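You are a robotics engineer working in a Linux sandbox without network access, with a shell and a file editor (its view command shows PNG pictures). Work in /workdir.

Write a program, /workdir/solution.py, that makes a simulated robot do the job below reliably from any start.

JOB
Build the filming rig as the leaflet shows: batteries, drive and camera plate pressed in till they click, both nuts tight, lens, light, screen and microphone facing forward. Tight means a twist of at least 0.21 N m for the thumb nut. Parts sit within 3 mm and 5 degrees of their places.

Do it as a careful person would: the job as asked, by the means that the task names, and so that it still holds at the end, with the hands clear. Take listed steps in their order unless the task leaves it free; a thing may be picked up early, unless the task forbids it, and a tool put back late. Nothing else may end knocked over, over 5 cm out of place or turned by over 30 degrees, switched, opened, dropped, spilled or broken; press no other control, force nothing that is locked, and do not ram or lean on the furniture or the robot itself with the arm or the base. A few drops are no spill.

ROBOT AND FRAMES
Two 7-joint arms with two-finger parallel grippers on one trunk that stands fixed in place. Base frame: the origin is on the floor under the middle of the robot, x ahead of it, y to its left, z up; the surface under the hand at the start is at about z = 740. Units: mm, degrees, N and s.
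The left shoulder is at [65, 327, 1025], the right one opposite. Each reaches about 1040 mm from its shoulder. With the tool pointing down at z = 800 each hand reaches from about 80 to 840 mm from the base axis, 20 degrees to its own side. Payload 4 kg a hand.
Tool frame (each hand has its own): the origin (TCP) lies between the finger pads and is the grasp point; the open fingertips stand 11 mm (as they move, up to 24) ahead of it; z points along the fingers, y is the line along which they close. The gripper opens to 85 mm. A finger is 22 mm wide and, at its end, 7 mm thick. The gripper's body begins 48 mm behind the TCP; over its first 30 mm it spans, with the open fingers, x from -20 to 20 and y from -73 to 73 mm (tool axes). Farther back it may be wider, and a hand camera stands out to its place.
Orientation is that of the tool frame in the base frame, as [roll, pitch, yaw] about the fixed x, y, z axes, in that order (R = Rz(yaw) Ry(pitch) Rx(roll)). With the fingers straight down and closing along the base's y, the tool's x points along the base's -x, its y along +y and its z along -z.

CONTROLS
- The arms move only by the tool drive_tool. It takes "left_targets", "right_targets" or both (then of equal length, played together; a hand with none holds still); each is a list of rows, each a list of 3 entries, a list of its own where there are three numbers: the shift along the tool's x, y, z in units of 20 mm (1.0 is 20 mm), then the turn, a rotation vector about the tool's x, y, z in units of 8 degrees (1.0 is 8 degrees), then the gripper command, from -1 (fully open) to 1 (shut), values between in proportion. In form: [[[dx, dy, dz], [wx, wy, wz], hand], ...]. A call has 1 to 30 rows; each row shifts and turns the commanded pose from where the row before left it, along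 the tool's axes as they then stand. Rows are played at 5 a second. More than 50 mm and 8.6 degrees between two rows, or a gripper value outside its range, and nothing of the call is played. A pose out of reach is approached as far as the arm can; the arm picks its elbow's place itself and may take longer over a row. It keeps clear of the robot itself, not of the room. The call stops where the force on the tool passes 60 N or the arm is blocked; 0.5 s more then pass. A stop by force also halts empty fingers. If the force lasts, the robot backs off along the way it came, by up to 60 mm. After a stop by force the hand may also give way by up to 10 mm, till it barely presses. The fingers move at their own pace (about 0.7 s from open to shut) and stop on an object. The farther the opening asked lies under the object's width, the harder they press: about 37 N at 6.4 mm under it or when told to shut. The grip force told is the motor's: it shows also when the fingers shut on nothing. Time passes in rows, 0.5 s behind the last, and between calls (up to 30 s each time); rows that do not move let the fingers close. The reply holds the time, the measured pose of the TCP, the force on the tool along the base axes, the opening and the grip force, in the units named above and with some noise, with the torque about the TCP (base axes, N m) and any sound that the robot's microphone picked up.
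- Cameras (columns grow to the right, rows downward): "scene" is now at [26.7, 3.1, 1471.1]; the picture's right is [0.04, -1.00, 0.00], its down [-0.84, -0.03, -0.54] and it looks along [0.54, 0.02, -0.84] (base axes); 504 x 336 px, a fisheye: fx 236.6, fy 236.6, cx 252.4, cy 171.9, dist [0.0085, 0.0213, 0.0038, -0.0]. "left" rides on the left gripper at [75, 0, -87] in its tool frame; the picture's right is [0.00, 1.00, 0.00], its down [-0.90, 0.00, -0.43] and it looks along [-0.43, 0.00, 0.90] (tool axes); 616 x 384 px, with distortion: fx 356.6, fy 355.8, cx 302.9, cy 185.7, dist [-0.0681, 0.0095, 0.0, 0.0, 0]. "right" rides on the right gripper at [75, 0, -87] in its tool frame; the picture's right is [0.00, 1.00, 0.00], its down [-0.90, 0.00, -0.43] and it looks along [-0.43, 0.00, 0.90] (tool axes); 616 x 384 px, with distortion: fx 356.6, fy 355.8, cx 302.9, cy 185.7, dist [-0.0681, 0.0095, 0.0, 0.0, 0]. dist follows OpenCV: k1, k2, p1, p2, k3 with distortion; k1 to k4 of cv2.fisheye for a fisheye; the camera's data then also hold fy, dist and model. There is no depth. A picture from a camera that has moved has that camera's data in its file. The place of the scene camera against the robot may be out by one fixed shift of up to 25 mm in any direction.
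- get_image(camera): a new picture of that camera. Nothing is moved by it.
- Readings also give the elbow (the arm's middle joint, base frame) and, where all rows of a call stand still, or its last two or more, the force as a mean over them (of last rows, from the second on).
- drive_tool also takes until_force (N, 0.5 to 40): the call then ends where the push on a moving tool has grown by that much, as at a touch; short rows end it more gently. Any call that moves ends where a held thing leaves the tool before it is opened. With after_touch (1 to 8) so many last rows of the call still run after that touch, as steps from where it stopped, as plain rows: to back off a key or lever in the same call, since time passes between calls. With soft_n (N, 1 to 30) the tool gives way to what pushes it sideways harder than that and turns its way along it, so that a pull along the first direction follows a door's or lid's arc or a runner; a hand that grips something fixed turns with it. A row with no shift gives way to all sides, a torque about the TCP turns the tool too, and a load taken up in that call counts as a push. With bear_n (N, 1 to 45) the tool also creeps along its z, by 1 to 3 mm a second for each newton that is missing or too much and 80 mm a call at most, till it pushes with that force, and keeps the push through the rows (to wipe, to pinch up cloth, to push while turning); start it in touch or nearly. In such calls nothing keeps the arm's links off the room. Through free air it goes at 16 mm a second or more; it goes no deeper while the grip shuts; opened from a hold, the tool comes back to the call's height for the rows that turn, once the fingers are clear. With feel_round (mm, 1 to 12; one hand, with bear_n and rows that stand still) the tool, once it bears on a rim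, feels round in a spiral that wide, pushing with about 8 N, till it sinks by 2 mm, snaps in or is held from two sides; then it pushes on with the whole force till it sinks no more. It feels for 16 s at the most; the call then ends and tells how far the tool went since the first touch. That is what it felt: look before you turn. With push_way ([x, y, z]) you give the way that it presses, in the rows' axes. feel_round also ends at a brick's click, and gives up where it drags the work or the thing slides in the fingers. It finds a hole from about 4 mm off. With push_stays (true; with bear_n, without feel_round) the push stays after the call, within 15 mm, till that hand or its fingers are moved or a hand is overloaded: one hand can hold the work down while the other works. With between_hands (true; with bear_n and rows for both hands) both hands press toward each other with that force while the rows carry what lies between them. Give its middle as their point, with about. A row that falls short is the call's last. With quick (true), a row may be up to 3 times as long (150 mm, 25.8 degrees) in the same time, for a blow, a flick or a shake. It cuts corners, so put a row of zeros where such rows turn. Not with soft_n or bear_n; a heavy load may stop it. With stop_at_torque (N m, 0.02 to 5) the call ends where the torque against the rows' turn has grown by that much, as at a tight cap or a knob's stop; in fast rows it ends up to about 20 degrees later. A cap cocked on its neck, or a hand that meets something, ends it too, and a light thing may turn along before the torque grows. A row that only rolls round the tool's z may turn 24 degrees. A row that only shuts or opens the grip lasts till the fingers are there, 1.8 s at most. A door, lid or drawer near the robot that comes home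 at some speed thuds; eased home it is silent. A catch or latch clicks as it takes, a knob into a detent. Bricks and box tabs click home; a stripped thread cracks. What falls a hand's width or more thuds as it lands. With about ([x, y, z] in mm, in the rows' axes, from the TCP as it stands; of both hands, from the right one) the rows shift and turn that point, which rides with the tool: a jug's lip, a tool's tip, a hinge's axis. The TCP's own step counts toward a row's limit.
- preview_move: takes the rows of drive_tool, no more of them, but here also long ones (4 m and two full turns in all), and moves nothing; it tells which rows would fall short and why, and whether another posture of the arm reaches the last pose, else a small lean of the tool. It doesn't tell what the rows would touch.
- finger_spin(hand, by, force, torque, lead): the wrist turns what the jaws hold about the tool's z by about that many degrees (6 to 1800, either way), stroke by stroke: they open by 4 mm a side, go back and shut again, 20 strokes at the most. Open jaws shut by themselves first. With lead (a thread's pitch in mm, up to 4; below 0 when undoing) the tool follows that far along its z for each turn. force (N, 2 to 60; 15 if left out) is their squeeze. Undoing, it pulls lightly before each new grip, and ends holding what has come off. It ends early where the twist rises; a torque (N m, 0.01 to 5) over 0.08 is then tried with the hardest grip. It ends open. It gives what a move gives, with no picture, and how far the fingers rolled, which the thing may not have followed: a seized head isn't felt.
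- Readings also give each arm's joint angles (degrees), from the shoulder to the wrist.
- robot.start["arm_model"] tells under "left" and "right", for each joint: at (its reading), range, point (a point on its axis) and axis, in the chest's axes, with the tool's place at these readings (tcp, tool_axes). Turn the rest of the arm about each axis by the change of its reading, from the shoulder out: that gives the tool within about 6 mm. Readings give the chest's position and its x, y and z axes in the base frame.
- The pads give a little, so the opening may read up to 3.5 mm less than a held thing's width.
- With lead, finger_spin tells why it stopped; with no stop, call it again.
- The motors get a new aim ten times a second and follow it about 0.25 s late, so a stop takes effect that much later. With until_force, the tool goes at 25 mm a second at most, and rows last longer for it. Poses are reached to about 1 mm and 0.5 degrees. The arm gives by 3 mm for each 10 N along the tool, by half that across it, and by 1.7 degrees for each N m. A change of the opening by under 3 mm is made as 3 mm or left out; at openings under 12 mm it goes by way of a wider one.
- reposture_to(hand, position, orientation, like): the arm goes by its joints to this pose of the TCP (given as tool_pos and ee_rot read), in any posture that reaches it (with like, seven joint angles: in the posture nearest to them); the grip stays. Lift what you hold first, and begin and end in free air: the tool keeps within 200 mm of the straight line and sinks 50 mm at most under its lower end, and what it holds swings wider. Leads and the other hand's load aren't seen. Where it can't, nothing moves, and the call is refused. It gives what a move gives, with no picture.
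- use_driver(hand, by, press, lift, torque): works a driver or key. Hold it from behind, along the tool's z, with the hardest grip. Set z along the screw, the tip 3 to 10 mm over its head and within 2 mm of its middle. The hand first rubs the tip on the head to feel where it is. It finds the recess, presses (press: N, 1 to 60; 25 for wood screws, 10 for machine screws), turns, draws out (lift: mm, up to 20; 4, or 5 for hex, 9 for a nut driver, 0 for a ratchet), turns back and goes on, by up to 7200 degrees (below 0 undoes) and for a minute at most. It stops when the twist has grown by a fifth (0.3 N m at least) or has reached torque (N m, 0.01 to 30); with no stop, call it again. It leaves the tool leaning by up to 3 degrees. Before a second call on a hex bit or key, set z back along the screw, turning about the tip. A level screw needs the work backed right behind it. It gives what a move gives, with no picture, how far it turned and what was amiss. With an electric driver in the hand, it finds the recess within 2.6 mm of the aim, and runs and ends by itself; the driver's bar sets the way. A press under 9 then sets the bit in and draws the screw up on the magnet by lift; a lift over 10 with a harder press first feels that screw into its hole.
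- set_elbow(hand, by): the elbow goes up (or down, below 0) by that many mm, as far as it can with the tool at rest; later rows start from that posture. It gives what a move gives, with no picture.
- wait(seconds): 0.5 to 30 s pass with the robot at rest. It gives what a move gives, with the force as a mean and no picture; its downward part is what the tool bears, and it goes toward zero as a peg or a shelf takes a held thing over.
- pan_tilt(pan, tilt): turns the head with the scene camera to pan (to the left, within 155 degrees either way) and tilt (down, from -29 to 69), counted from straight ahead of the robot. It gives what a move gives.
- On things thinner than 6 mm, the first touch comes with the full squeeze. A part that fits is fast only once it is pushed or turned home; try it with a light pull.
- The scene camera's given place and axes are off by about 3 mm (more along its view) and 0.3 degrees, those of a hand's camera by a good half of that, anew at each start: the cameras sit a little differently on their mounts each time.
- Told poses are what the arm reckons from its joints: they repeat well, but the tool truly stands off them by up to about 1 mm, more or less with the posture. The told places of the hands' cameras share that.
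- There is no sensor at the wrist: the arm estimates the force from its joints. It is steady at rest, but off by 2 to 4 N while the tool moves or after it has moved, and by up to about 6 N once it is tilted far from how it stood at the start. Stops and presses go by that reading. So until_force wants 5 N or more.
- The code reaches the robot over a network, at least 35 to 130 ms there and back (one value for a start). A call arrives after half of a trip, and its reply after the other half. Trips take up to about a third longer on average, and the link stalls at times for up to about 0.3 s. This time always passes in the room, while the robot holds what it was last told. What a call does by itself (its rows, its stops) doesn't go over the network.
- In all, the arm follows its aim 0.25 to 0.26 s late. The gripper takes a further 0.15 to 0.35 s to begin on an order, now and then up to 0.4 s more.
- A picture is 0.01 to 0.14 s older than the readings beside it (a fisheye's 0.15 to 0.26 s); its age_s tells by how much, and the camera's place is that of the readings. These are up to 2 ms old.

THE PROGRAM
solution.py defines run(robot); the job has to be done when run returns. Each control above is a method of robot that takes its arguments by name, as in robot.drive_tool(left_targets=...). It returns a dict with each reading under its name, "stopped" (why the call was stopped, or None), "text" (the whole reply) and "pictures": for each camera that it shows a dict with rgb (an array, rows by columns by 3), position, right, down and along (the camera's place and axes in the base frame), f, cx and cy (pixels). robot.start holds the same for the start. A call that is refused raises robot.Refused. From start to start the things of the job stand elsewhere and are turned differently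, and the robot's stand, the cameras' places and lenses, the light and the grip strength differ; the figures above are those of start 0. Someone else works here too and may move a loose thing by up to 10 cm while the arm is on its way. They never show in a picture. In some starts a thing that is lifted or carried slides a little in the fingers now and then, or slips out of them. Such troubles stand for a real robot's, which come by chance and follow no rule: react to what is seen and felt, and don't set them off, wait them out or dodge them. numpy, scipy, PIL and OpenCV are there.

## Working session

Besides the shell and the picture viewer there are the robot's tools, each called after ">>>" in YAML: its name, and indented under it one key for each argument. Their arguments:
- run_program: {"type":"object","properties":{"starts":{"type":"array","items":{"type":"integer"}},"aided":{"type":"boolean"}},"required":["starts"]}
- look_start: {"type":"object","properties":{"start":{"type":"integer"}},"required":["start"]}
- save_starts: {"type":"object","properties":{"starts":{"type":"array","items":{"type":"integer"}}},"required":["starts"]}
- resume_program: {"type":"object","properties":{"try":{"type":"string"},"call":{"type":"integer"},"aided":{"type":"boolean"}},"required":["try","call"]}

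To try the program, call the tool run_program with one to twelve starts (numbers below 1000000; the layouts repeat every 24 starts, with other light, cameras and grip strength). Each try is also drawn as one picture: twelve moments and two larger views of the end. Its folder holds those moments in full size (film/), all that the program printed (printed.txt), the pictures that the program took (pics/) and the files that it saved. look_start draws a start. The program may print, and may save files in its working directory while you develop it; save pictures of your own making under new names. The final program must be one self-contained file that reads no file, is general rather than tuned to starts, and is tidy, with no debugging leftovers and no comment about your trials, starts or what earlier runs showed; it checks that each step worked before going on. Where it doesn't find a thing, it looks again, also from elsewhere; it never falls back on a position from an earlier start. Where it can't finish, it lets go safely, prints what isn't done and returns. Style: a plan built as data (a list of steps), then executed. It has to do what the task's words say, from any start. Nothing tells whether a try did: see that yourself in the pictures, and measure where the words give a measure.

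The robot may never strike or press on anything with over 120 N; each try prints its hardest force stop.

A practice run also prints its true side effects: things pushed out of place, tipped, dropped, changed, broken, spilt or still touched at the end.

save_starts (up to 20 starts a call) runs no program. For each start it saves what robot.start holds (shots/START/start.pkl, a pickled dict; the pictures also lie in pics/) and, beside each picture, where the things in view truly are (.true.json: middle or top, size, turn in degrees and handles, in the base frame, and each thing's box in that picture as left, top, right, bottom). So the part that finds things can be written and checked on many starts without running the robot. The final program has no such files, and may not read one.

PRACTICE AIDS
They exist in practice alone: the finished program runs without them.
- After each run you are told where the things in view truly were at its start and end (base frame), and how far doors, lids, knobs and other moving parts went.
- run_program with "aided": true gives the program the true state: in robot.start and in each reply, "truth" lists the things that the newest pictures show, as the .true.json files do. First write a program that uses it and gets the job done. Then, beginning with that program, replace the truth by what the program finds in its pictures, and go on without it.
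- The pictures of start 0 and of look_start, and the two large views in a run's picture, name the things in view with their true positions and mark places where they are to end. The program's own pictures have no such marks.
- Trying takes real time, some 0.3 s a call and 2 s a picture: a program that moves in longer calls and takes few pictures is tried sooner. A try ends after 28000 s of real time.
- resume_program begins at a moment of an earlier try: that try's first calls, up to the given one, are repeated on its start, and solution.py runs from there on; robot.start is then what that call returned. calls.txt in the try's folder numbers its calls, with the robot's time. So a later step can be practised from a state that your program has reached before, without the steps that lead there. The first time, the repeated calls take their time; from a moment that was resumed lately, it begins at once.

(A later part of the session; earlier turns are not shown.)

```bash
cd /workdir; cat src/c_parts.py
```

```text
# ------------------------------------------------------------------------------- parts
# A part's frame has z up and its front toward -y, as it sits in the finished rig.

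@dataclass
class Pinch:
    """A place to grip: the line the fingers close along, a point on it, the width there.

    depths tells how far the fingertips may reach past the point, the safest hold first.
    """
    closing: np.ndarray
    point: tuple
    width: float
    depths: tuple
    cost: float = 0.0


@dataclass
class Grasp:
    """The tool's pose in a part's frame, the width between the fingers, and how the part looks once it is held."""
    tool: np.ndarray
    width: float
    cost: float = 0.0
    appearance: Shape = None

    @property
    def blind(self):
        """Whether the hand's camera sees the part edge on, and so cannot tell if it slides."""
        return self.width < 5


@dataclass(eq=False)
class Kind:
    """A kind of part. panel is the log of how much brighter than its body the screen or lamp on its front is."""
    name: str
    shape: Shape
    pinches: list
    reversible: bool = False
    round_about: np.ndarray = None
    either_way_up: bool = False
    panel: float = 0.0

    @cached_property
    def symmetries(self):
        """The half turns that leave the part looking and working the same."""
        turns = [0 * Z] + [180 * Z] * self.reversible + [180 * Y] * self.either_way_up
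        turns += [180 * X] * (self.reversible and self.either_way_up)
        return [self.turned(vector) for vector in turns]

    @cached_property
    def equivalents(self):
        """The symmetries, with a round part's turns about its axis added in small steps."""
        spins = [0 * Z] if self.round_about is None else np.outer(range(0, 360, 15), self.round_about)
        return np.array([same @ self.turned(spin) for same in self.symmetries for spin in spins])

    @cached_property
    def flips(self):
        """The turns that do make a difference, though they leave the main body looking much the same."""
        half = self.shape.solids[0].half
        flips = [self.turned(vector) for vector in Rotation.create_group('O').as_rotvec(degrees=True)]
        return [flip for flip in flips if np.abs(self.equivalents - flip).max(axis=(1, 2)).min() > 0.1
                and np.allclose(np.abs(flip[:3, :3] @ half), half, atol=1.5)]

    def pinch_holds(self, facing):
        """The (fingertips' pose, width, cost) of each pinch at each depth."""
        for pinch in self.pinches:
            frame = shift(*pinch.point) @ turn(swing(Y, pinch.closing)) @ facing
            for rank, depth in enumerate(pinch.depths):
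                yield frame @ shift(z=depth), pinch.width, pinch.cost + 22 * rank

    def corner_holds(self, facing):
        """The same for the nearest corner of a box-shaped body, by which it can be turned over."""
        body = self.shape.solids[0]
        depth = np.clip(2 * body.half - 2, 1.5 * body.half, 22)
        for closing, (share, cost) in itertools.product((X, Y, Z), ((1.0, 70), (0.65, 100))):
            frame, width = turn(swing(Y, closing)) @ facing, 2 * body.half @ closing
            offset = np.sign(frame[:3, 2].round(3)) * (share * depth - body.half - 11 * np.abs(frame[:3, 0]))
            if body.axis is None and body.half.min() > 5 and width < 73 and norm(offset) < 50:
                yield placed(body.middle + offset, frame), width, cost

    @cached_property
    def grasps(self):
        """Every hold, at each pitch and either way round, that leaves room for the hand."""
        grasps = []
        for facing in itertools.starmap(pointing_down, itertools.product((0, 180), range(0, 360, 15))):
            for tips, width, cost in (*self.pinch_holds(facing), *self.corner_holds(facing)):
                tool = tips @ shift(z=-fingertip(width))
                points = apply(inverse(tool), self.shape.points)
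                if all(hand_shape(round(width + play)).distance(points).min() > 1 for play in (4, 12)):
                    grasps.append(Grasp(tool, width, cost))
        return grasps

    def turned(self, vector):
        whole = Y * self.panel if self.round_about is None else True
        middle = np.where(whole, self.shape.middle, self.shape.solids[0].middle)
        return shift(*middle) @ turn(vector) @ shift(*-middle)

    def nearest(self, pose, other):
        """Of the poses that are the same as pose for this part, the one turned most like other."""
        poses = pose @ self.equivalents
        return poses[np.argmax(np.sum(poses[:, :3, :3] * other[:3, :3], axis=(1, 2)))]

    def tilt(self, pose):
        """How far the part is from standing as it does in the rig."""
        if self.round_about is Y:
            return abs(90 - angle_between(pose[:3, 1], Z))
        return min(angle_between((pose @ same)[:3, 2], Z) for same in self.symmetries)

    def settled(self, pose):
        """The nearest pose in which the part lies exactly in one of its rests."""
        ups = (np.array(self.rests)[:, None] @ self.equivalents)[..., 2, :3].reshape(-1, 3) @ pose[:3, :3].T
        flat = turn(swing(ups[np.argmax(ups[:, 2])], Z)) @ pose
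        return placed(apply(pose, self.shape.middle), flat) @ shift(*-self.shape.middle)

    @cached_property
    def rests(self):
        """The distinct ways the part can lie on a table, its upright one first."""
        if not self.pinches or self.round_about is Y:
            return [np.eye(4)]
        hull = ConvexHull(np.vstack(self.shape.hulls))
        a, b, c = hull.points[hull.simplices].transpose(1, 0, 2)
        normals, areas = hull.equations[:, :3], norm(np.cross(b - a, c - a))
        areas = (normals @ normals.T > 0.985) @ areas
        downs = [-Z]
        for down in normals[np.argsort(-areas)][:np.sum(areas > (0.2 if self.round_about is None else 0.05) * areas.max())]:
            images = np.array([s[:3, :3] @ d for s in self.symmetries for d in downs])
            axis = self.round_about
            gaps = norm(images - down) if axis is None else np.abs((images - down) @ axis)
            if gaps.min() > 0.25:
                downs.append(down)
        return [turn(swing(down, -Z) if down[2] < 0.999 else 180 * X) for down in downs]


@dataclass(eq=False)
class Part:
    """One thing of the kit. It has no pose while it is not found."""
    kind: Kind
    pose: np.ndarray = None
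    first_pose: np.ndarray = None
    grasp: Grasp = None
    clicked: bool = False
    in_rig: bool = False

    @property
    def body(self):
        return self.kind.shape, self.pose


def socket(x, y, width, depth, z):
    return [box(around(x, width), around(y, depth), z, 'grey'),
            box(around(x, width - 5), around(y, depth - 5), (z[1], z[1]), 'grey', facing=Z)]


def both_sides(near, far):
    return (-far, -near), (near, far)


def foot(y=0.0):
    return box(14.2, around(y, 14.2), (0, 23), 'metal', 1)


BASE = Kind(
    'base',
    Shape('plain', 7.0, [
        box(270, 150, (2, 16), 'dark', 1),
        *socket(-95, 46, 64.2, 44.2, (16, 24)), *socket(-15, 46, 64.2, 44.2, (16, 24)),
        *socket(85, 50, 58.2, 20.2, (16, 29)), *socket(0, -20, 58.2, 46.2, (16, 21)),
        *(post(x, -20, (-0.9, 133.5), 7.7, 'metal', 3) for x in (-110, 110))]),
    [])
BATTERY = Kind(
    'battery',
    Shape('cell', 4.0, [
        box(56, 36, (0, 26), 'grey', 1.2), box(28.2, 35.6, (26, 26), 'green', facing=Z),
        *(box(28.2, (18 * s, 18 * s), (7, 25.8), 'green', facing=s * Y) for s in (-1, 1))]),
    [*(Pinch(Y, (x, 0, 19), 36, (9, 5), 2 * abs(x)) for x in (0, -13, 13)),
     Pinch(X, (0, 0, 19), 56, (9, 5), 4), Pinch(Z, (0, 0, 13), 26, (8, 0), 20)],
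    reversible=True)
DRIVE = Kind(
    'drive',
    Shape('blue', 4.0, [box(50, 12, (0, 60), 'blue', 2.2)]),
    [Pinch(Y, (0, 0, 40), 12, (16, 10)), Pinch(X, (0, 0, 42), 50, (16, 8, 3, -2), 15)],
    reversible=True, either_way_up=True)
PLATE = Kind(
    'camera plate',
    Shape('red', 4.0, [
        box(50, 38, (0, 14), 'red', 1), *(post(x, 0, (10, 20.5), 3.6, 'metal', 1.5) for x in (-15, 15))]),
    [Pinch(Y, (0, 0, 9), 38, (8, 6, 4, 2)), Pinch(X, (0, 0, 9), 50, (8, 6, 4, 2), 4),
     Pinch(Z, (0, 0, 7), 14, (8, 0), 20)],
    reversible=True)
CAMERA = Kind(
    'camera',
    Shape('plain', 5.0, [
        box(112, 45, (0, 68), 'dark', 1.5), barrel(0, (-58.5, -20), 35, 48, 'dark', 2.5),
        post(38, 0, (66, 72.5), 19.5, 'dark', 0.5), post(-40, 1.5, (66, 73), 16, 'dark', 0.5),
        post(-22, 1.8, (66, 73), 8.3, 'metal', 0.5)]),
    [*(Pinch(Y, (x, 0, 52), 45, (18, 10)) for x in (-39, 39)),
     Pinch(X, (0, -40, 35), 48, (12,), 40), Pinch(Z, (0, 4, 34), 68, (14, 6), 40)])
GRIP = Kind(
    'wooden grip',
    Shape('brown', 4.5, [
        post(0, 0, (0, 100), 30.3, 'brown'), post(0, 0, (4, 96), 33, 'brown', 0.5),
        post(0, 0, (100, 100), 8.7, 'metal', facing=Z), post(0, 0, (0, 0), 10, 'metal', facing=-Z)]),
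    [Pinch(Y, (0, 0, 80), 33, (18, 12, 6))],
    round_about=Z, either_way_up=True)
BAR = Kind(
    'top bar',
    Shape('plain', 5.0, [
        box(256, 36, (0, 8), 'grey'), *(s for x in (-60, 0, 60) for s in socket(x, 0, 22.1, 22.1, (8, 21))),
        *(post(x, 0, (z, z), 8.4, 'metal', facing=up) for x in (-110, 110) for z, up in ((8, Z), (0, -Z)))]),
    [*(Pinch(Y, (x, 0, 4), 36, (13, 10, 7, 5, 3), abs(x)) for x in (0, -30, 30, -80, 80)),
     *(Pinch(closing, (0, 0, 15), 22, (6, 3, 0, -3), 40) for closing in (X, Y)),
     *(Pinch(Z, (x, y, 4), 8, (8,), 70) for x in (-30, 30) for y in (-8, 8))],
    reversible=True)
NUT = Kind(
    'thumb nut',
    Shape('red', 2.5, [
        post(0, 0, (0, 14), 28.3, 'red', 2), post(0, 0, (14, 14), 8.1, 'metal', facing=Z),
        post(0, 0, (0, 0), 8.5, 'metal', facing=-Z)]),
    [Pinch(Y, (0, 0, 7), 29, (6, 4.5, 3, 1, -2.2))],
    round_about=Z, either_way_up=True)
LIGHT = Kind(
    'light',
    Shape('plain', 4.0, [
        box(72, 18, (20, 70.5), 'dark', 1), foot(-2.5), box(70, (-17, -8), (20, 25.5), 'dark'),
        box(64, (-9, -9), (25, 66.5), 'panel', facing=-Y),
        *(box(x, (-16.7, -8), (20, 72), 'dark') for x in both_sides(33.7, 36)),
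        *(box(x, (-16.7, -14.6), (20, 72), 'dark') for x in both_sides(28.1, 36))]),
    [Pinch(Y, (0, 0, 52), 18, (18, 10)), Pinch(X, (0, -3, 52), 72, (16, 8, 3), 15)],
    panel=0.6)
RECEIVER = Kind(
    'receiver',
    Shape('plain', 3.0, [
        box(36.4, 18.4, (21.6, 56.2), 'white', 1.4), foot(), box(26, (-9.2, -9.2), (34, 51), 'panel', facing=-Y)]),
    [Pinch(Y, (0, 0, 40), 18, (16, 10)), Pinch(X, (0, 0, 42), 36, (16, 8, 3, 0), 4)],
    panel=-0.9)
CRADLE = Kind(
    'cradle',
    Shape('red', 3.0, [
        box(29.7, 44.6, (21.6, 25.6), 'red', 0.7), foot(),
        *(box(29.7, y, (23, 29.6), 'red') for y in both_sides(16.4, 22.3)),
        *(box(x, y, (23, 45), 'red') for x in both_sides(10.4, 14.85) for y in both_sides(16.4, 22.3))]),
    [Pinch(Y, (0, 0, 26), 44.6, (11, 8, 5)), Pinch(X, (0, 0, 24), 29.7, (14, 9, 6, 3), 8)],
    reversible=True)
FILTER = Kind(
    'filter',
    Shape('orange', 4.0, [box(64, 3, (0, 62), 'orange', 0.3)]),
    [Pinch(Y, (0, 0, 50), 3, (12, 3)), Pinch(X, (0, 0, 48), 64, (8, 0.7, -1.9, -5.2), 40)],
    reversible=True, either_way_up=True)
MICROPHONE = Kind(
    'microphone',
    Shape('plain', 4.0, [
        barrel(0, (-40, 64.5), 0, 19.5, 'dark', 1.5), barrel(0, 30, 0, 24, 'grey', 0.5),
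        barrel(0, (-63.5, -40), 0, 26.2, 'grey', 6), barrel(0, (-52, -27.5), 0, 26.2, 'grey', 1)]),
    [Pinch(X, (0, 0, 0), 24, (12, 9, 6)), Pinch(X, (0, 30, 0), 19.5, (11, 8, 5), 60),
     Pinch(X, (0, -38, 0), 26, (12, 8), 80)],
    round_about=Y)

# The most distinct parts come first, so that they can be ruled out when the rest is sought.
KIT = (BASE, DRIVE, FILTER, GRIP, GRIP, PLATE, CRADLE, NUT, NUT, CAMERA, BAR, BATTERY, BATTERY,
       MICROPHONE, LIGHT, RECEIVER)
```

```bash
cd /workdir; cat src/d_sight.py; cat dev/ed.py dev/build.py dev/S.sh dev/tl.py
```

```text
# ------------------------------------------------------------------------------- sight

def ramp(values, low, high):
    return np.clip((values - low) / (high - low), 0, 1)


def colour_maps(rgb):
    """How well each pixel matches each colour, with the green board as the reference."""
    logs = np.log(rgb.astype(np.float32) + 8)
    red, blue, light = logs[..., 0] - logs[..., 1], logs[..., 2] - logs[..., 1], logs.mean(axis=2)
    board = (red + 0.7 * blue < -0.16) & (red > -0.3) & (red < -0.08) & (blue < 0.02) & (light > 4.4)
    reference = [np.median(c[board]) for c in (red, blue, light)] if board.mean() > 0.02 else (-0.17, -0.08, 5.1)
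    red, blue, light = red - reference[0] - 0.19, blue - reference[1] - 0.12, light - reference[2]
    glare = ramp(rgb[..., 1], 205, 240) * ramp(rgb[..., 0], 242, 230)
    muted = ramp(red - blue, 0.24, 0.14) * ramp(blue - red, 0.42, 0.3) * ramp(red, -0.42, -0.32)
    plain = muted * np.maximum(ramp(red + blue - 0.09 * glare, -0.25, -0.17), ramp(light, -0.85, -1.15))
    green = ramp(red + blue, -0.45, -0.6) * ramp(red, -0.22, -0.32)
    warm = ramp(red - blue, 0.12, 0.24) * ramp(red, 0.55, 0.42) * ramp(blue, -0.6, -0.48)
    brown = warm * ramp(red - 0.1 * light, 0.17, 0.24)
    yellow = ramp(-blue - 1.7 * red, 0.1, 0.2) * ramp(blue, -0.2, -0.3) * ramp(red, -0.14, -0.07) * ramp(light, -0.2, 0)
    orange = np.maximum(ramp(red - blue, 0.62, 0.85) * ramp(blue, -0.35, -0.5), yellow)
    return {'plain': plain, 'grey': plain, 'dark': plain * ramp(light, 0.15, -0.15),
            'white': muted * ramp(red, -0.16, -0.11) * ramp(light, -0.8, -0.4),
            'green': green, 'cell': np.maximum(plain, green),
            'red': ramp(red + 2 * blue, 0.05, 0.25) * ramp(red, 0.15, 0.3), 'brown': brown,
            'orange': orange, 'wood': warm * ramp(light, -0.8, -0.5),
            'blue': ramp(blue - red, 0.35, 0.55) * ramp(blue, 0.08, 0.2),
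            'board': ramp(np.hypot(red + 0.19, blue + 0.12), 0.1, 0.06) * ramp(light, -1.1, -0.8)}


class View:
    """A hand camera's picture, with the camera's and the hand's pose."""

    def __init__(self, picture, tool, opening, mount):
        self.camera = tool @ mount
        self.focal = np.array([picture['f'], picture.get('fy', picture['f'])])
        self.centre = np.array([picture['cx'], picture['cy']])
        self.k1, self.k2 = picture.get('dist', (0, 0))[:2]
        self.rgb = np.asarray(picture['rgb'], np.uint8)
        self.size = np.array(self.rgb.shape[1::-1])
        self.smooth = cv2.GaussianBlur(self.rgb.astype(np.float32), (0, 0), 0.7)
        self.tool, self.blockers = tool, [(hand_shape(round(opening), True), tool)]

    @property
    def eye(self):
        return self.camera[:3, 3]

    @cached_property
    def colours(self):
        return {name: np.uint8(255 * match) for name, match in colour_maps(self.smooth).items()}

    def project(self, points):
        """The pixels of the points, and which of them lie in the picture."""
        local = apply(inverse(self.camera), points)
        flat = local[..., :2] / np.maximum(local[..., 2:], 1.0)
        r2 = np.minimum(np.sum(flat * flat, axis=-1, keepdims=True), 3.0)
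        pixels = flat * (1 + r2 * (self.k1 + r2 * self.k2)) * self.focal + self.centre
        return pixels, np.all((pixels > 3) & (pixels < self.size - 4), axis=-1) & (local[..., 2] > 20)

    def unhidden(self, points, others):
        """Which points neither the hand nor the other bodies cover. A body is a (shape, pose) pair."""
        clear = np.ones(len(points), bool)
        rays = unit(points - self.eye)
        for shape, pose in [*self.blockers, *others]:
            to_middle = apply(pose, shape.middle) - self.eye
            near = clear & (to_middle @ to_middle - (rays @ to_middle) ** 2 < shape.radius ** 2)
            if near.any():
                back = inverse(pose)
                clear[near] = ~shape.hides(apply(back, points[near]), apply(back, self.eye))
        return clear

    def cover(self, bodies):
        """The mask of the pixels on which these bodies are seen."""
        mask = np.zeros(self.rgb.shape[:2], np.uint8)
        for shape, pose in bodies:
            for corners in shape.hulls:
                pixels, inside = self.project(apply(pose, corners))
                if inside.any() or self.project(apply(pose, corners.mean(axis=0)))[1]:
                    cv2.fillConvexPoly(mask, cv2.convexHull(np.int32(np.clip(pixels.round(), -3000, 3000))), 1)
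        return cv2.dilate(mask, np.ones((5, 5))) > 0

    def layers(self, image, origin, cells, step):
        """Yields the image as it falls on each level of a grid, indexed by x and y."""
        lens = np.array([[self.focal[0], 0, self.centre[0]], [0, self.focal[1], self.centre[1]], [0, 0, 1]])
        straight = cv2.undistort(cv2.blur(image, (3, 3)), lens, np.array([self.k1, self.k2, 0, 0]))
        back = inverse(self.camera)
        for level in range(cells[2]):
            plane = lens @ np.column_stack([back[:3, 1] * step, back[:3, 0] * step, apply(back, origin + Z * level * step)])
            yield cv2.warpPerspective(straight, plane, (cells[1], cells[0]), flags=cv2.INTER_LINEAR | cv2.WARP_INVERSE_MAP)

    def edges_near(self, pixels, normals, reach, tint):
        """Along each normal: where the colour changes fastest, how fast, and how much the tint fades there."""
        steps = np.arange(-np.ceil(reach) - 2, np.ceil(reach) + 2.1, 0.5)
        lines = np.float32(pixels[:, None] + steps[:, None] * normals[:, None])
        aside = np.float32(normals[:, None, ::-1] * [1.2, -1.2])
        profile = sum(cv2.remap(self.smooth, lines + k * aside, None, cv2.INTER_CUBIC, borderMode=cv2.BORDER_REPLICATE)
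                      for k in (-1, 0, 1)) / 3
        tinted = cv2.remap(self.colours[tint], lines, None, cv2.INTER_LINEAR, borderMode=cv2.BORDER_REPLICATE) / 255
        slope = norm(profile[:, 4:-2] - profile[:, 2:-4])
        before, here, after = slope[:, :-2], slope[:, 1:-1], slope[:, 2:]
        peak = (here > before) & (here >= after) & (here > 2.5)
        fine = 0.25 * (after - before) / np.maximum(2 * here - before - after, 1e-6)
        return steps[4:-4] + peak * fine, peak * here, np.maximum(tinted[:, :-8] - tinted[:, 8:], 0)


class Tracing:
    """A model's outline in one view, with the picture's edges that lie near it."""

    def __init__(self, view, shape, pose, others, reach):
        points, along, outward, rim, index = shape.outline(apply(inverse(pose), view.eye))
        world = apply(pose, points)
        pixels, keep = view.project(world)
        keep[keep] = view.unhidden(world[keep], others)
        slopes = (view.project(world[:, None] + 0.1 * np.eye(3))[0] - pixels[:, None]) * 10
        tangents, outward = (np.einsum('nji,nj->ni', slopes, v @ pose[:3, :3].T) for v in (along, outward))
        scale = view.focal[0] / norm(world - view.eye)
        length = np.minimum(norm(tangents) / scale, 1)
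        normals = unit(tangents[:, ::-1] * [1, -1])
        normals[np.sum(normals * outward, axis=1) < 0] *= -1
        keep &= length > 0.15
        self.view, self.world, self.rim, self.index = view, world[keep], rim[keep], index[keep]
        self.scale, self.weight = scale[keep], length[keep] * np.where(self.rim, 1.0, 0.5)
        self.slope = np.einsum('ni,nji->nj', normals[keep], slopes[keep])
        if keep.any():
            reach = max(3, reach * self.scale.max())
            self.offsets, strengths, fade = view.edges_near(pixels[keep], normals[keep], reach, shape.tint)
            fitting = np.where(self.rim[:, None], (fade + 0.1) / (fade.max(axis=1, keepdims=True) + 0.1), 1 - 0.5 * fade)
            self.strengths = strengths * fitting ** 2

    def match(self, move, tolerance):
        """For each outline point after a small move: pixels to the likeliest edge, and trust in it."""
        gaps = self.offsets - np.sum((apply(move, self.world) - self.world) * self.slope, axis=1)[:, None]
        sigma = np.maximum(tolerance * self.scale, 0.7)[:, None]
        nearness = np.exp(-0.5 * (gaps / sigma) ** 2)
        best = np.arange(len(gaps)), np.argmax(np.sqrt(self.strengths) * nearness, axis=1)
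        return gaps[best], nearness[best] * self.strengths[best] / (self.strengths[best] + 8.0)


def trace(views, bodies, others, reach):
    tracings = (Tracing(view, *body, [*others, *bodies[:k], *bodies[k + 1:]], reach)
                for view in views for k, body in enumerate(bodies))
    return [t for t in tracings if len(t.world) > 3]


def as_seen(view, shape, pose):
    """A copy of a shape with its edges just where a view shows them, less those that it fails to show."""
    seen, kept = copy.copy(shape), np.ones(len(shape.edges[0]), bool)
    points = shape.edges[0].copy()
    for tracing in trace([view], [(shape, pose)], (), 3):
        gaps, trust = tracing.match(np.eye(4), 1.2)
        points[tracing.index] += (gaps / norm(tracing.slope) ** 2)[:, None] * tracing.slope @ pose[:3, :3]
        kept[tracing.index] = trust > 0.3
    seen.edges = [column[kept] for column in (points, *shape.edges[1:])]
    return seen


def nudge(step, pivot):
    return shift(*(pivot + step[:3])) @ turn(step[3:]) @ shift(*-pivot)


def leverage(slope, arms):
    """Pixels per mm of shift and per degree of turn."""
    return np.hstack([slope, np.radians(np.cross(arms, slope))])


# How far a fit may stray from its first guess, along and about three axes.
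FREE = (30, 30, 30, 30, 30, 30)
UPRIGHT = (30, 30, 30, 0.001, 0.001, 30)
STANDING = (30, 30, 0.3, 0.001, 0.001, 30)
LEVEL = (30, 30, 0.001, 0.001, 0.001, 30)
HELD_FIRM = (0.7, 0.4, 0.7, 0.4, 0.7, 0.4)
HELD_SLIDING = (30, 0.4, 30, 0.4, 30, 0.4)
SETTLED = (1.5, 1.5, 1.0, 1.0, 1.0, 2.0)

# How far an edge may be off, round by round.
COARSE_TO_FINE, FINE, SHARP = (4, 2, 1, 0.5), (2, 1, 0.5), (2.5, 1.2, 0.6, 0.3)


def fit(views, bodies, others=(), freedom=FREE, tolerances=COARSE_TO_FINE, axes=None):
    """Moves bodies as one till their edges lie on the pictures' edges.

    Returns that move and the share of their outline that the pictures bear out.
    """
    if axes is None:
        axes = shift(*apply(bodies[0][1], bodies[0][0].middle))
    pivot, to_world = axes[:3, 3], np.kron(np.eye(2), axes[:3, :3])
    stiffness = to_world @ np.diag(1 / np.square(np.array(freedom, float))) @ to_world.T
    whole, strayed, support = np.eye(4), np.zeros(6), 0.0
    for tolerance in tolerances:
        tracings = trace(views, [(shape, whole @ pose) for shape, pose in bodies], others, 2.5 * tolerance)
        if not tracings:
            return whole, 0.0
        weight = np.concatenate([t.weight for t in tracings])
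        rows = np.vstack([leverage(t.slope, t.world - pivot) for t in tracings])
        move = np.eye(4)
        for _ in range(4):
            gaps, trust = np.hstack([t.match(move, tolerance) for t in tracings])
            weighted = rows.T * (weight * trust / (1 + tolerance) ** 2)
            step = np.linalg.solve(weighted @ rows + stiffness + 0.02 * np.eye(6),
                                   weighted @ gaps - stiffness @ strayed)
            move, strayed = nudge(step, pivot) @ move, strayed + step
        whole, support = move @ whole, weight @ trust / weight.sum()
    return whole, support


def calibrate(views, shape, pose):
    """The camera's true pose on the hand, from views of a standing body from several sides."""
    mount, strayed = inverse(views[0].tool) @ views[0].camera, np.zeros(12)
    stiffness = np.diag(1 / np.square([30, 30, 0.01, 0.01, 0.01, 30, 1.0, 1.0, 1.0, 0.2, 0.2, 0.2]))
    for tolerance in (4, 3, 2, 1.5, 1, 0.7, 0.5, 0.3, 0.3):
        pivot, matrix, pull = apply(pose, shape.middle), stiffness.copy(), -stiffness @ strayed
        for t in trace(views, [(shape, pose)], (), 2.5 * tolerance):
            axes = t.view.camera[:3, :3]
            rows = np.hstack([leverage(t.slope, t.world - pivot),
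                              -leverage(t.slope @ axes, (t.world - t.view.eye) @ axes)])
            gaps, trust = t.match(np.eye(4), tolerance)
            matrix += rows.T * (trust * t.weight) @ rows
            pull += rows.T @ (trust * t.weight * gaps)
        step = np.linalg.solve(matrix, pull)
        pose, mount = nudge(step[:6], pivot) @ pose, mount @ shift(*step[6:9]) @ turn(step[9:])
        strayed += step
        for view in views:
            view.camera = view.tool @ mount
    return mount


def skin_pixels(view, shape, pose, others):
    """Which skin points a view shows, their (rows, columns), and how squarely each faces the camera."""
    world = apply(pose, shape.skin + 0.4 * shape.skin_normals)
    pixels, seen = view.project(world)
    squareness = np.sum(unit(view.eye - world) @ pose[:3, :3] * shape.skin_normals, axis=1)
    seen &= squareness > 0.2
    seen[seen] = view.unhidden(world[seen], [(shape, pose), *others])
    return seen, pixels[seen, ::-1].round().astype(int).T, squareness[seen]


def likeness(views, shape, pose, others=()):
    """How well the pictures' colours agree with the model's, from 0 to 1."""
    matches = {}
    for view in views:
        seen, pixels, _ = skin_pixels(view, shape, pose, others)
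        for colour in set(shape.skin_colours[seen]) - {'metal', 'panel'}:
            rows, columns = pixels[:, shape.skin_colours[seen] == colour]
            matches.setdefault(colour, []).extend(view.colours[colour][rows, columns] / 255)
    if not matches:
        return 0.0
    return np.average([np.mean(m) for m in matches.values()], weights=[min(len(m), 12) for m in matches.values()])


def panel_vote(view, kind, pose, others):
    """Positive if a view shows a part's screen or lamp where this pose has it, negative if it shows none there."""
    shape = kind.shape
    seen, (rows, columns), squareness = skin_pixels(view, shape, pose, others)
    light = np.log(view.smooth[rows, columns, 0] + 8)
    body, panel = (shape.skin_colours[seen] == colour for colour in (shape.solids[0].colour, 'panel'))
    body &= (shape.skin_normals[seen] + Y) @ pose[2, :3] < 0.5
    if min(panel.sum(), body.sum()) < 4:
        return 0.0
    contrast = np.percentile((light[panel] - np.median(light[body])) / kind.panel, 65)
    return np.sum(squareness[panel] ** 2) * np.clip(contrast - 0.5, -0.5, 0.5)


def scored(views, shape, pose, others, **options):
    """Fits one body. Returns how well its edges and colours agree with the pictures, and its pose."""
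    move, support = fit(views, [(shape, pose)], others, **options)
    return support * likeness(views, shape, move @ pose, others), move @ pose


def highest(results):
    return max(results, key=lambda result: result[0], default=(0.0, None))
def rep(f,a,b,n=1):
    import glob
    p=glob.glob(f'/workdir/src/{f}_*.py')[0] if len(f)==1 else f
    s=open(p).read()
    assert s.count(a)>=1,('missing',f,a[:70])
    assert n==0 or s.count(a)==n,('count',s.count(a),f,a[:70])
    open(p,'w').write(s.replace(a,b))
def between(f,a,z,b):
    "replace from the start of a up to (not including) z; z=None: to the end"
    import glob
    p=glob.glob(f'/workdir/src/{f}_*.py')[0] if len(f)==1 else f
    s=open(p).read();assert s.count(a)==1,(s.count(a),a);i=s.index(a);j=len(s) if z is None else s.index(z,i+1)
    open(p,'w').write(s[:i]+b+s[j:])
import glob,sys
src=''.join(open(f).read() for f in sorted(glob.glob('/workdir/src/*.py')))
open('/workdir/dev/S.py','w').write(src)
if len(sys.argv)>1:
    extra=''.join('\n\n'+open(f).read() for f in sys.argv[1:] if f!='final')
    open('/workdir/solution.py','w').write(src+extra)
S() { sed 's/  */ /g; s/\[ /[/g; s/drive_ //; s/\(left\|right\)_targets=/n/; s/array//' | cut -c1-${1:-200}; }
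export OMP_NUM_THREADS=1
T() { awk -v a=$2 -v b=$3 '$1>=a && $1<=b' /workdir/runs/$1/text.txt | sed 's/stopped in row \([0-9]*\) ([a-z]* hand): the force on the tool changed.*/TOUCH\1/; s/; the commanded pose.*//' | S ${4:-170}; }
L() { grep -v ' shot ' /workdir/runs/$1/log.txt | awk -v a=$2 -v b=$3 '$1>=a && $1<=b' | S ${4:-140}; }
Q() { L $1 $2 $3 ${4:-130} | grep -v ' rig \| board \|seek base\|REFUSED' | awk '!(/judge| fit /&&s[$1]++)' | sed 's/ [0-9]*s / /'; }
"regression: seek every loose part that is not upright, in every later survey"
from util import *
import S as M
M.log=lambda *a:0
for d in sorted(glob.glob('/workdir/runs/'+sys.argv[1])):
    run=d.split('/')[-1]
    try: A=loadk(run)
    except IndexError: continue
    G=[list(g) for k,g in itertools.groupby(A,lambda s:'survey' in s['where']) if k];del A;done={}
    for S in G:
        for S in [S] if len(S)==20 else [S[i:i+14] for i in range(0,len(S),14)]:
            if len(S)!=14: continue
            T={(t['name'],tuple(t['centre'])):t for s in S for t in s['truth'] if t['name'] in KN and t['tilt']>20 and t['name']!='microphone'}
            for key,t in T.items():
                K=KN[t['name']];done[key]=done.get(key,0)+1
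                if done[key]>2 or K.either_way_up and t['tilt']>170: continue
                b=bench(S[-1]);V=[view(s) for s in S];c=np.array(t['centre'])
                others=[u['centre'] for s in S for u in s['truth'] if u['name']==t['name'] and norm(c-u['centre'])>15]
                L=[p for p in b.parts if p.kind is K and not p.in_rig and not p.grasp and not(others and p.pose is not None and norm(apply(p.pose,K.shape.middle)-others[0])<10)]
                if not L: continue
                p=L[0];p.pose=None;t0=time.time()
                sc,P=b.seek(V,p);on=0
                if sc<CONVINCING: sc,P=highest([(sc,P),b.seek(V,p,True)]);on=1
                e=norm(apply(P,K.shape.middle)-c);tt=min(t['tilt'],180-t['tilt']) if K.either_way_up else t['tilt']
                print(run[:3],run[9:],S[-1]['n'],K.name,t['tilt'],round(sc,2),round(e,1),round(K.tilt(P)),on,f'{time.time()-t0:.0f}s','BAD'*bool(e>4 or abs(K.tilt(P)-tt)>10),flush=True)
```

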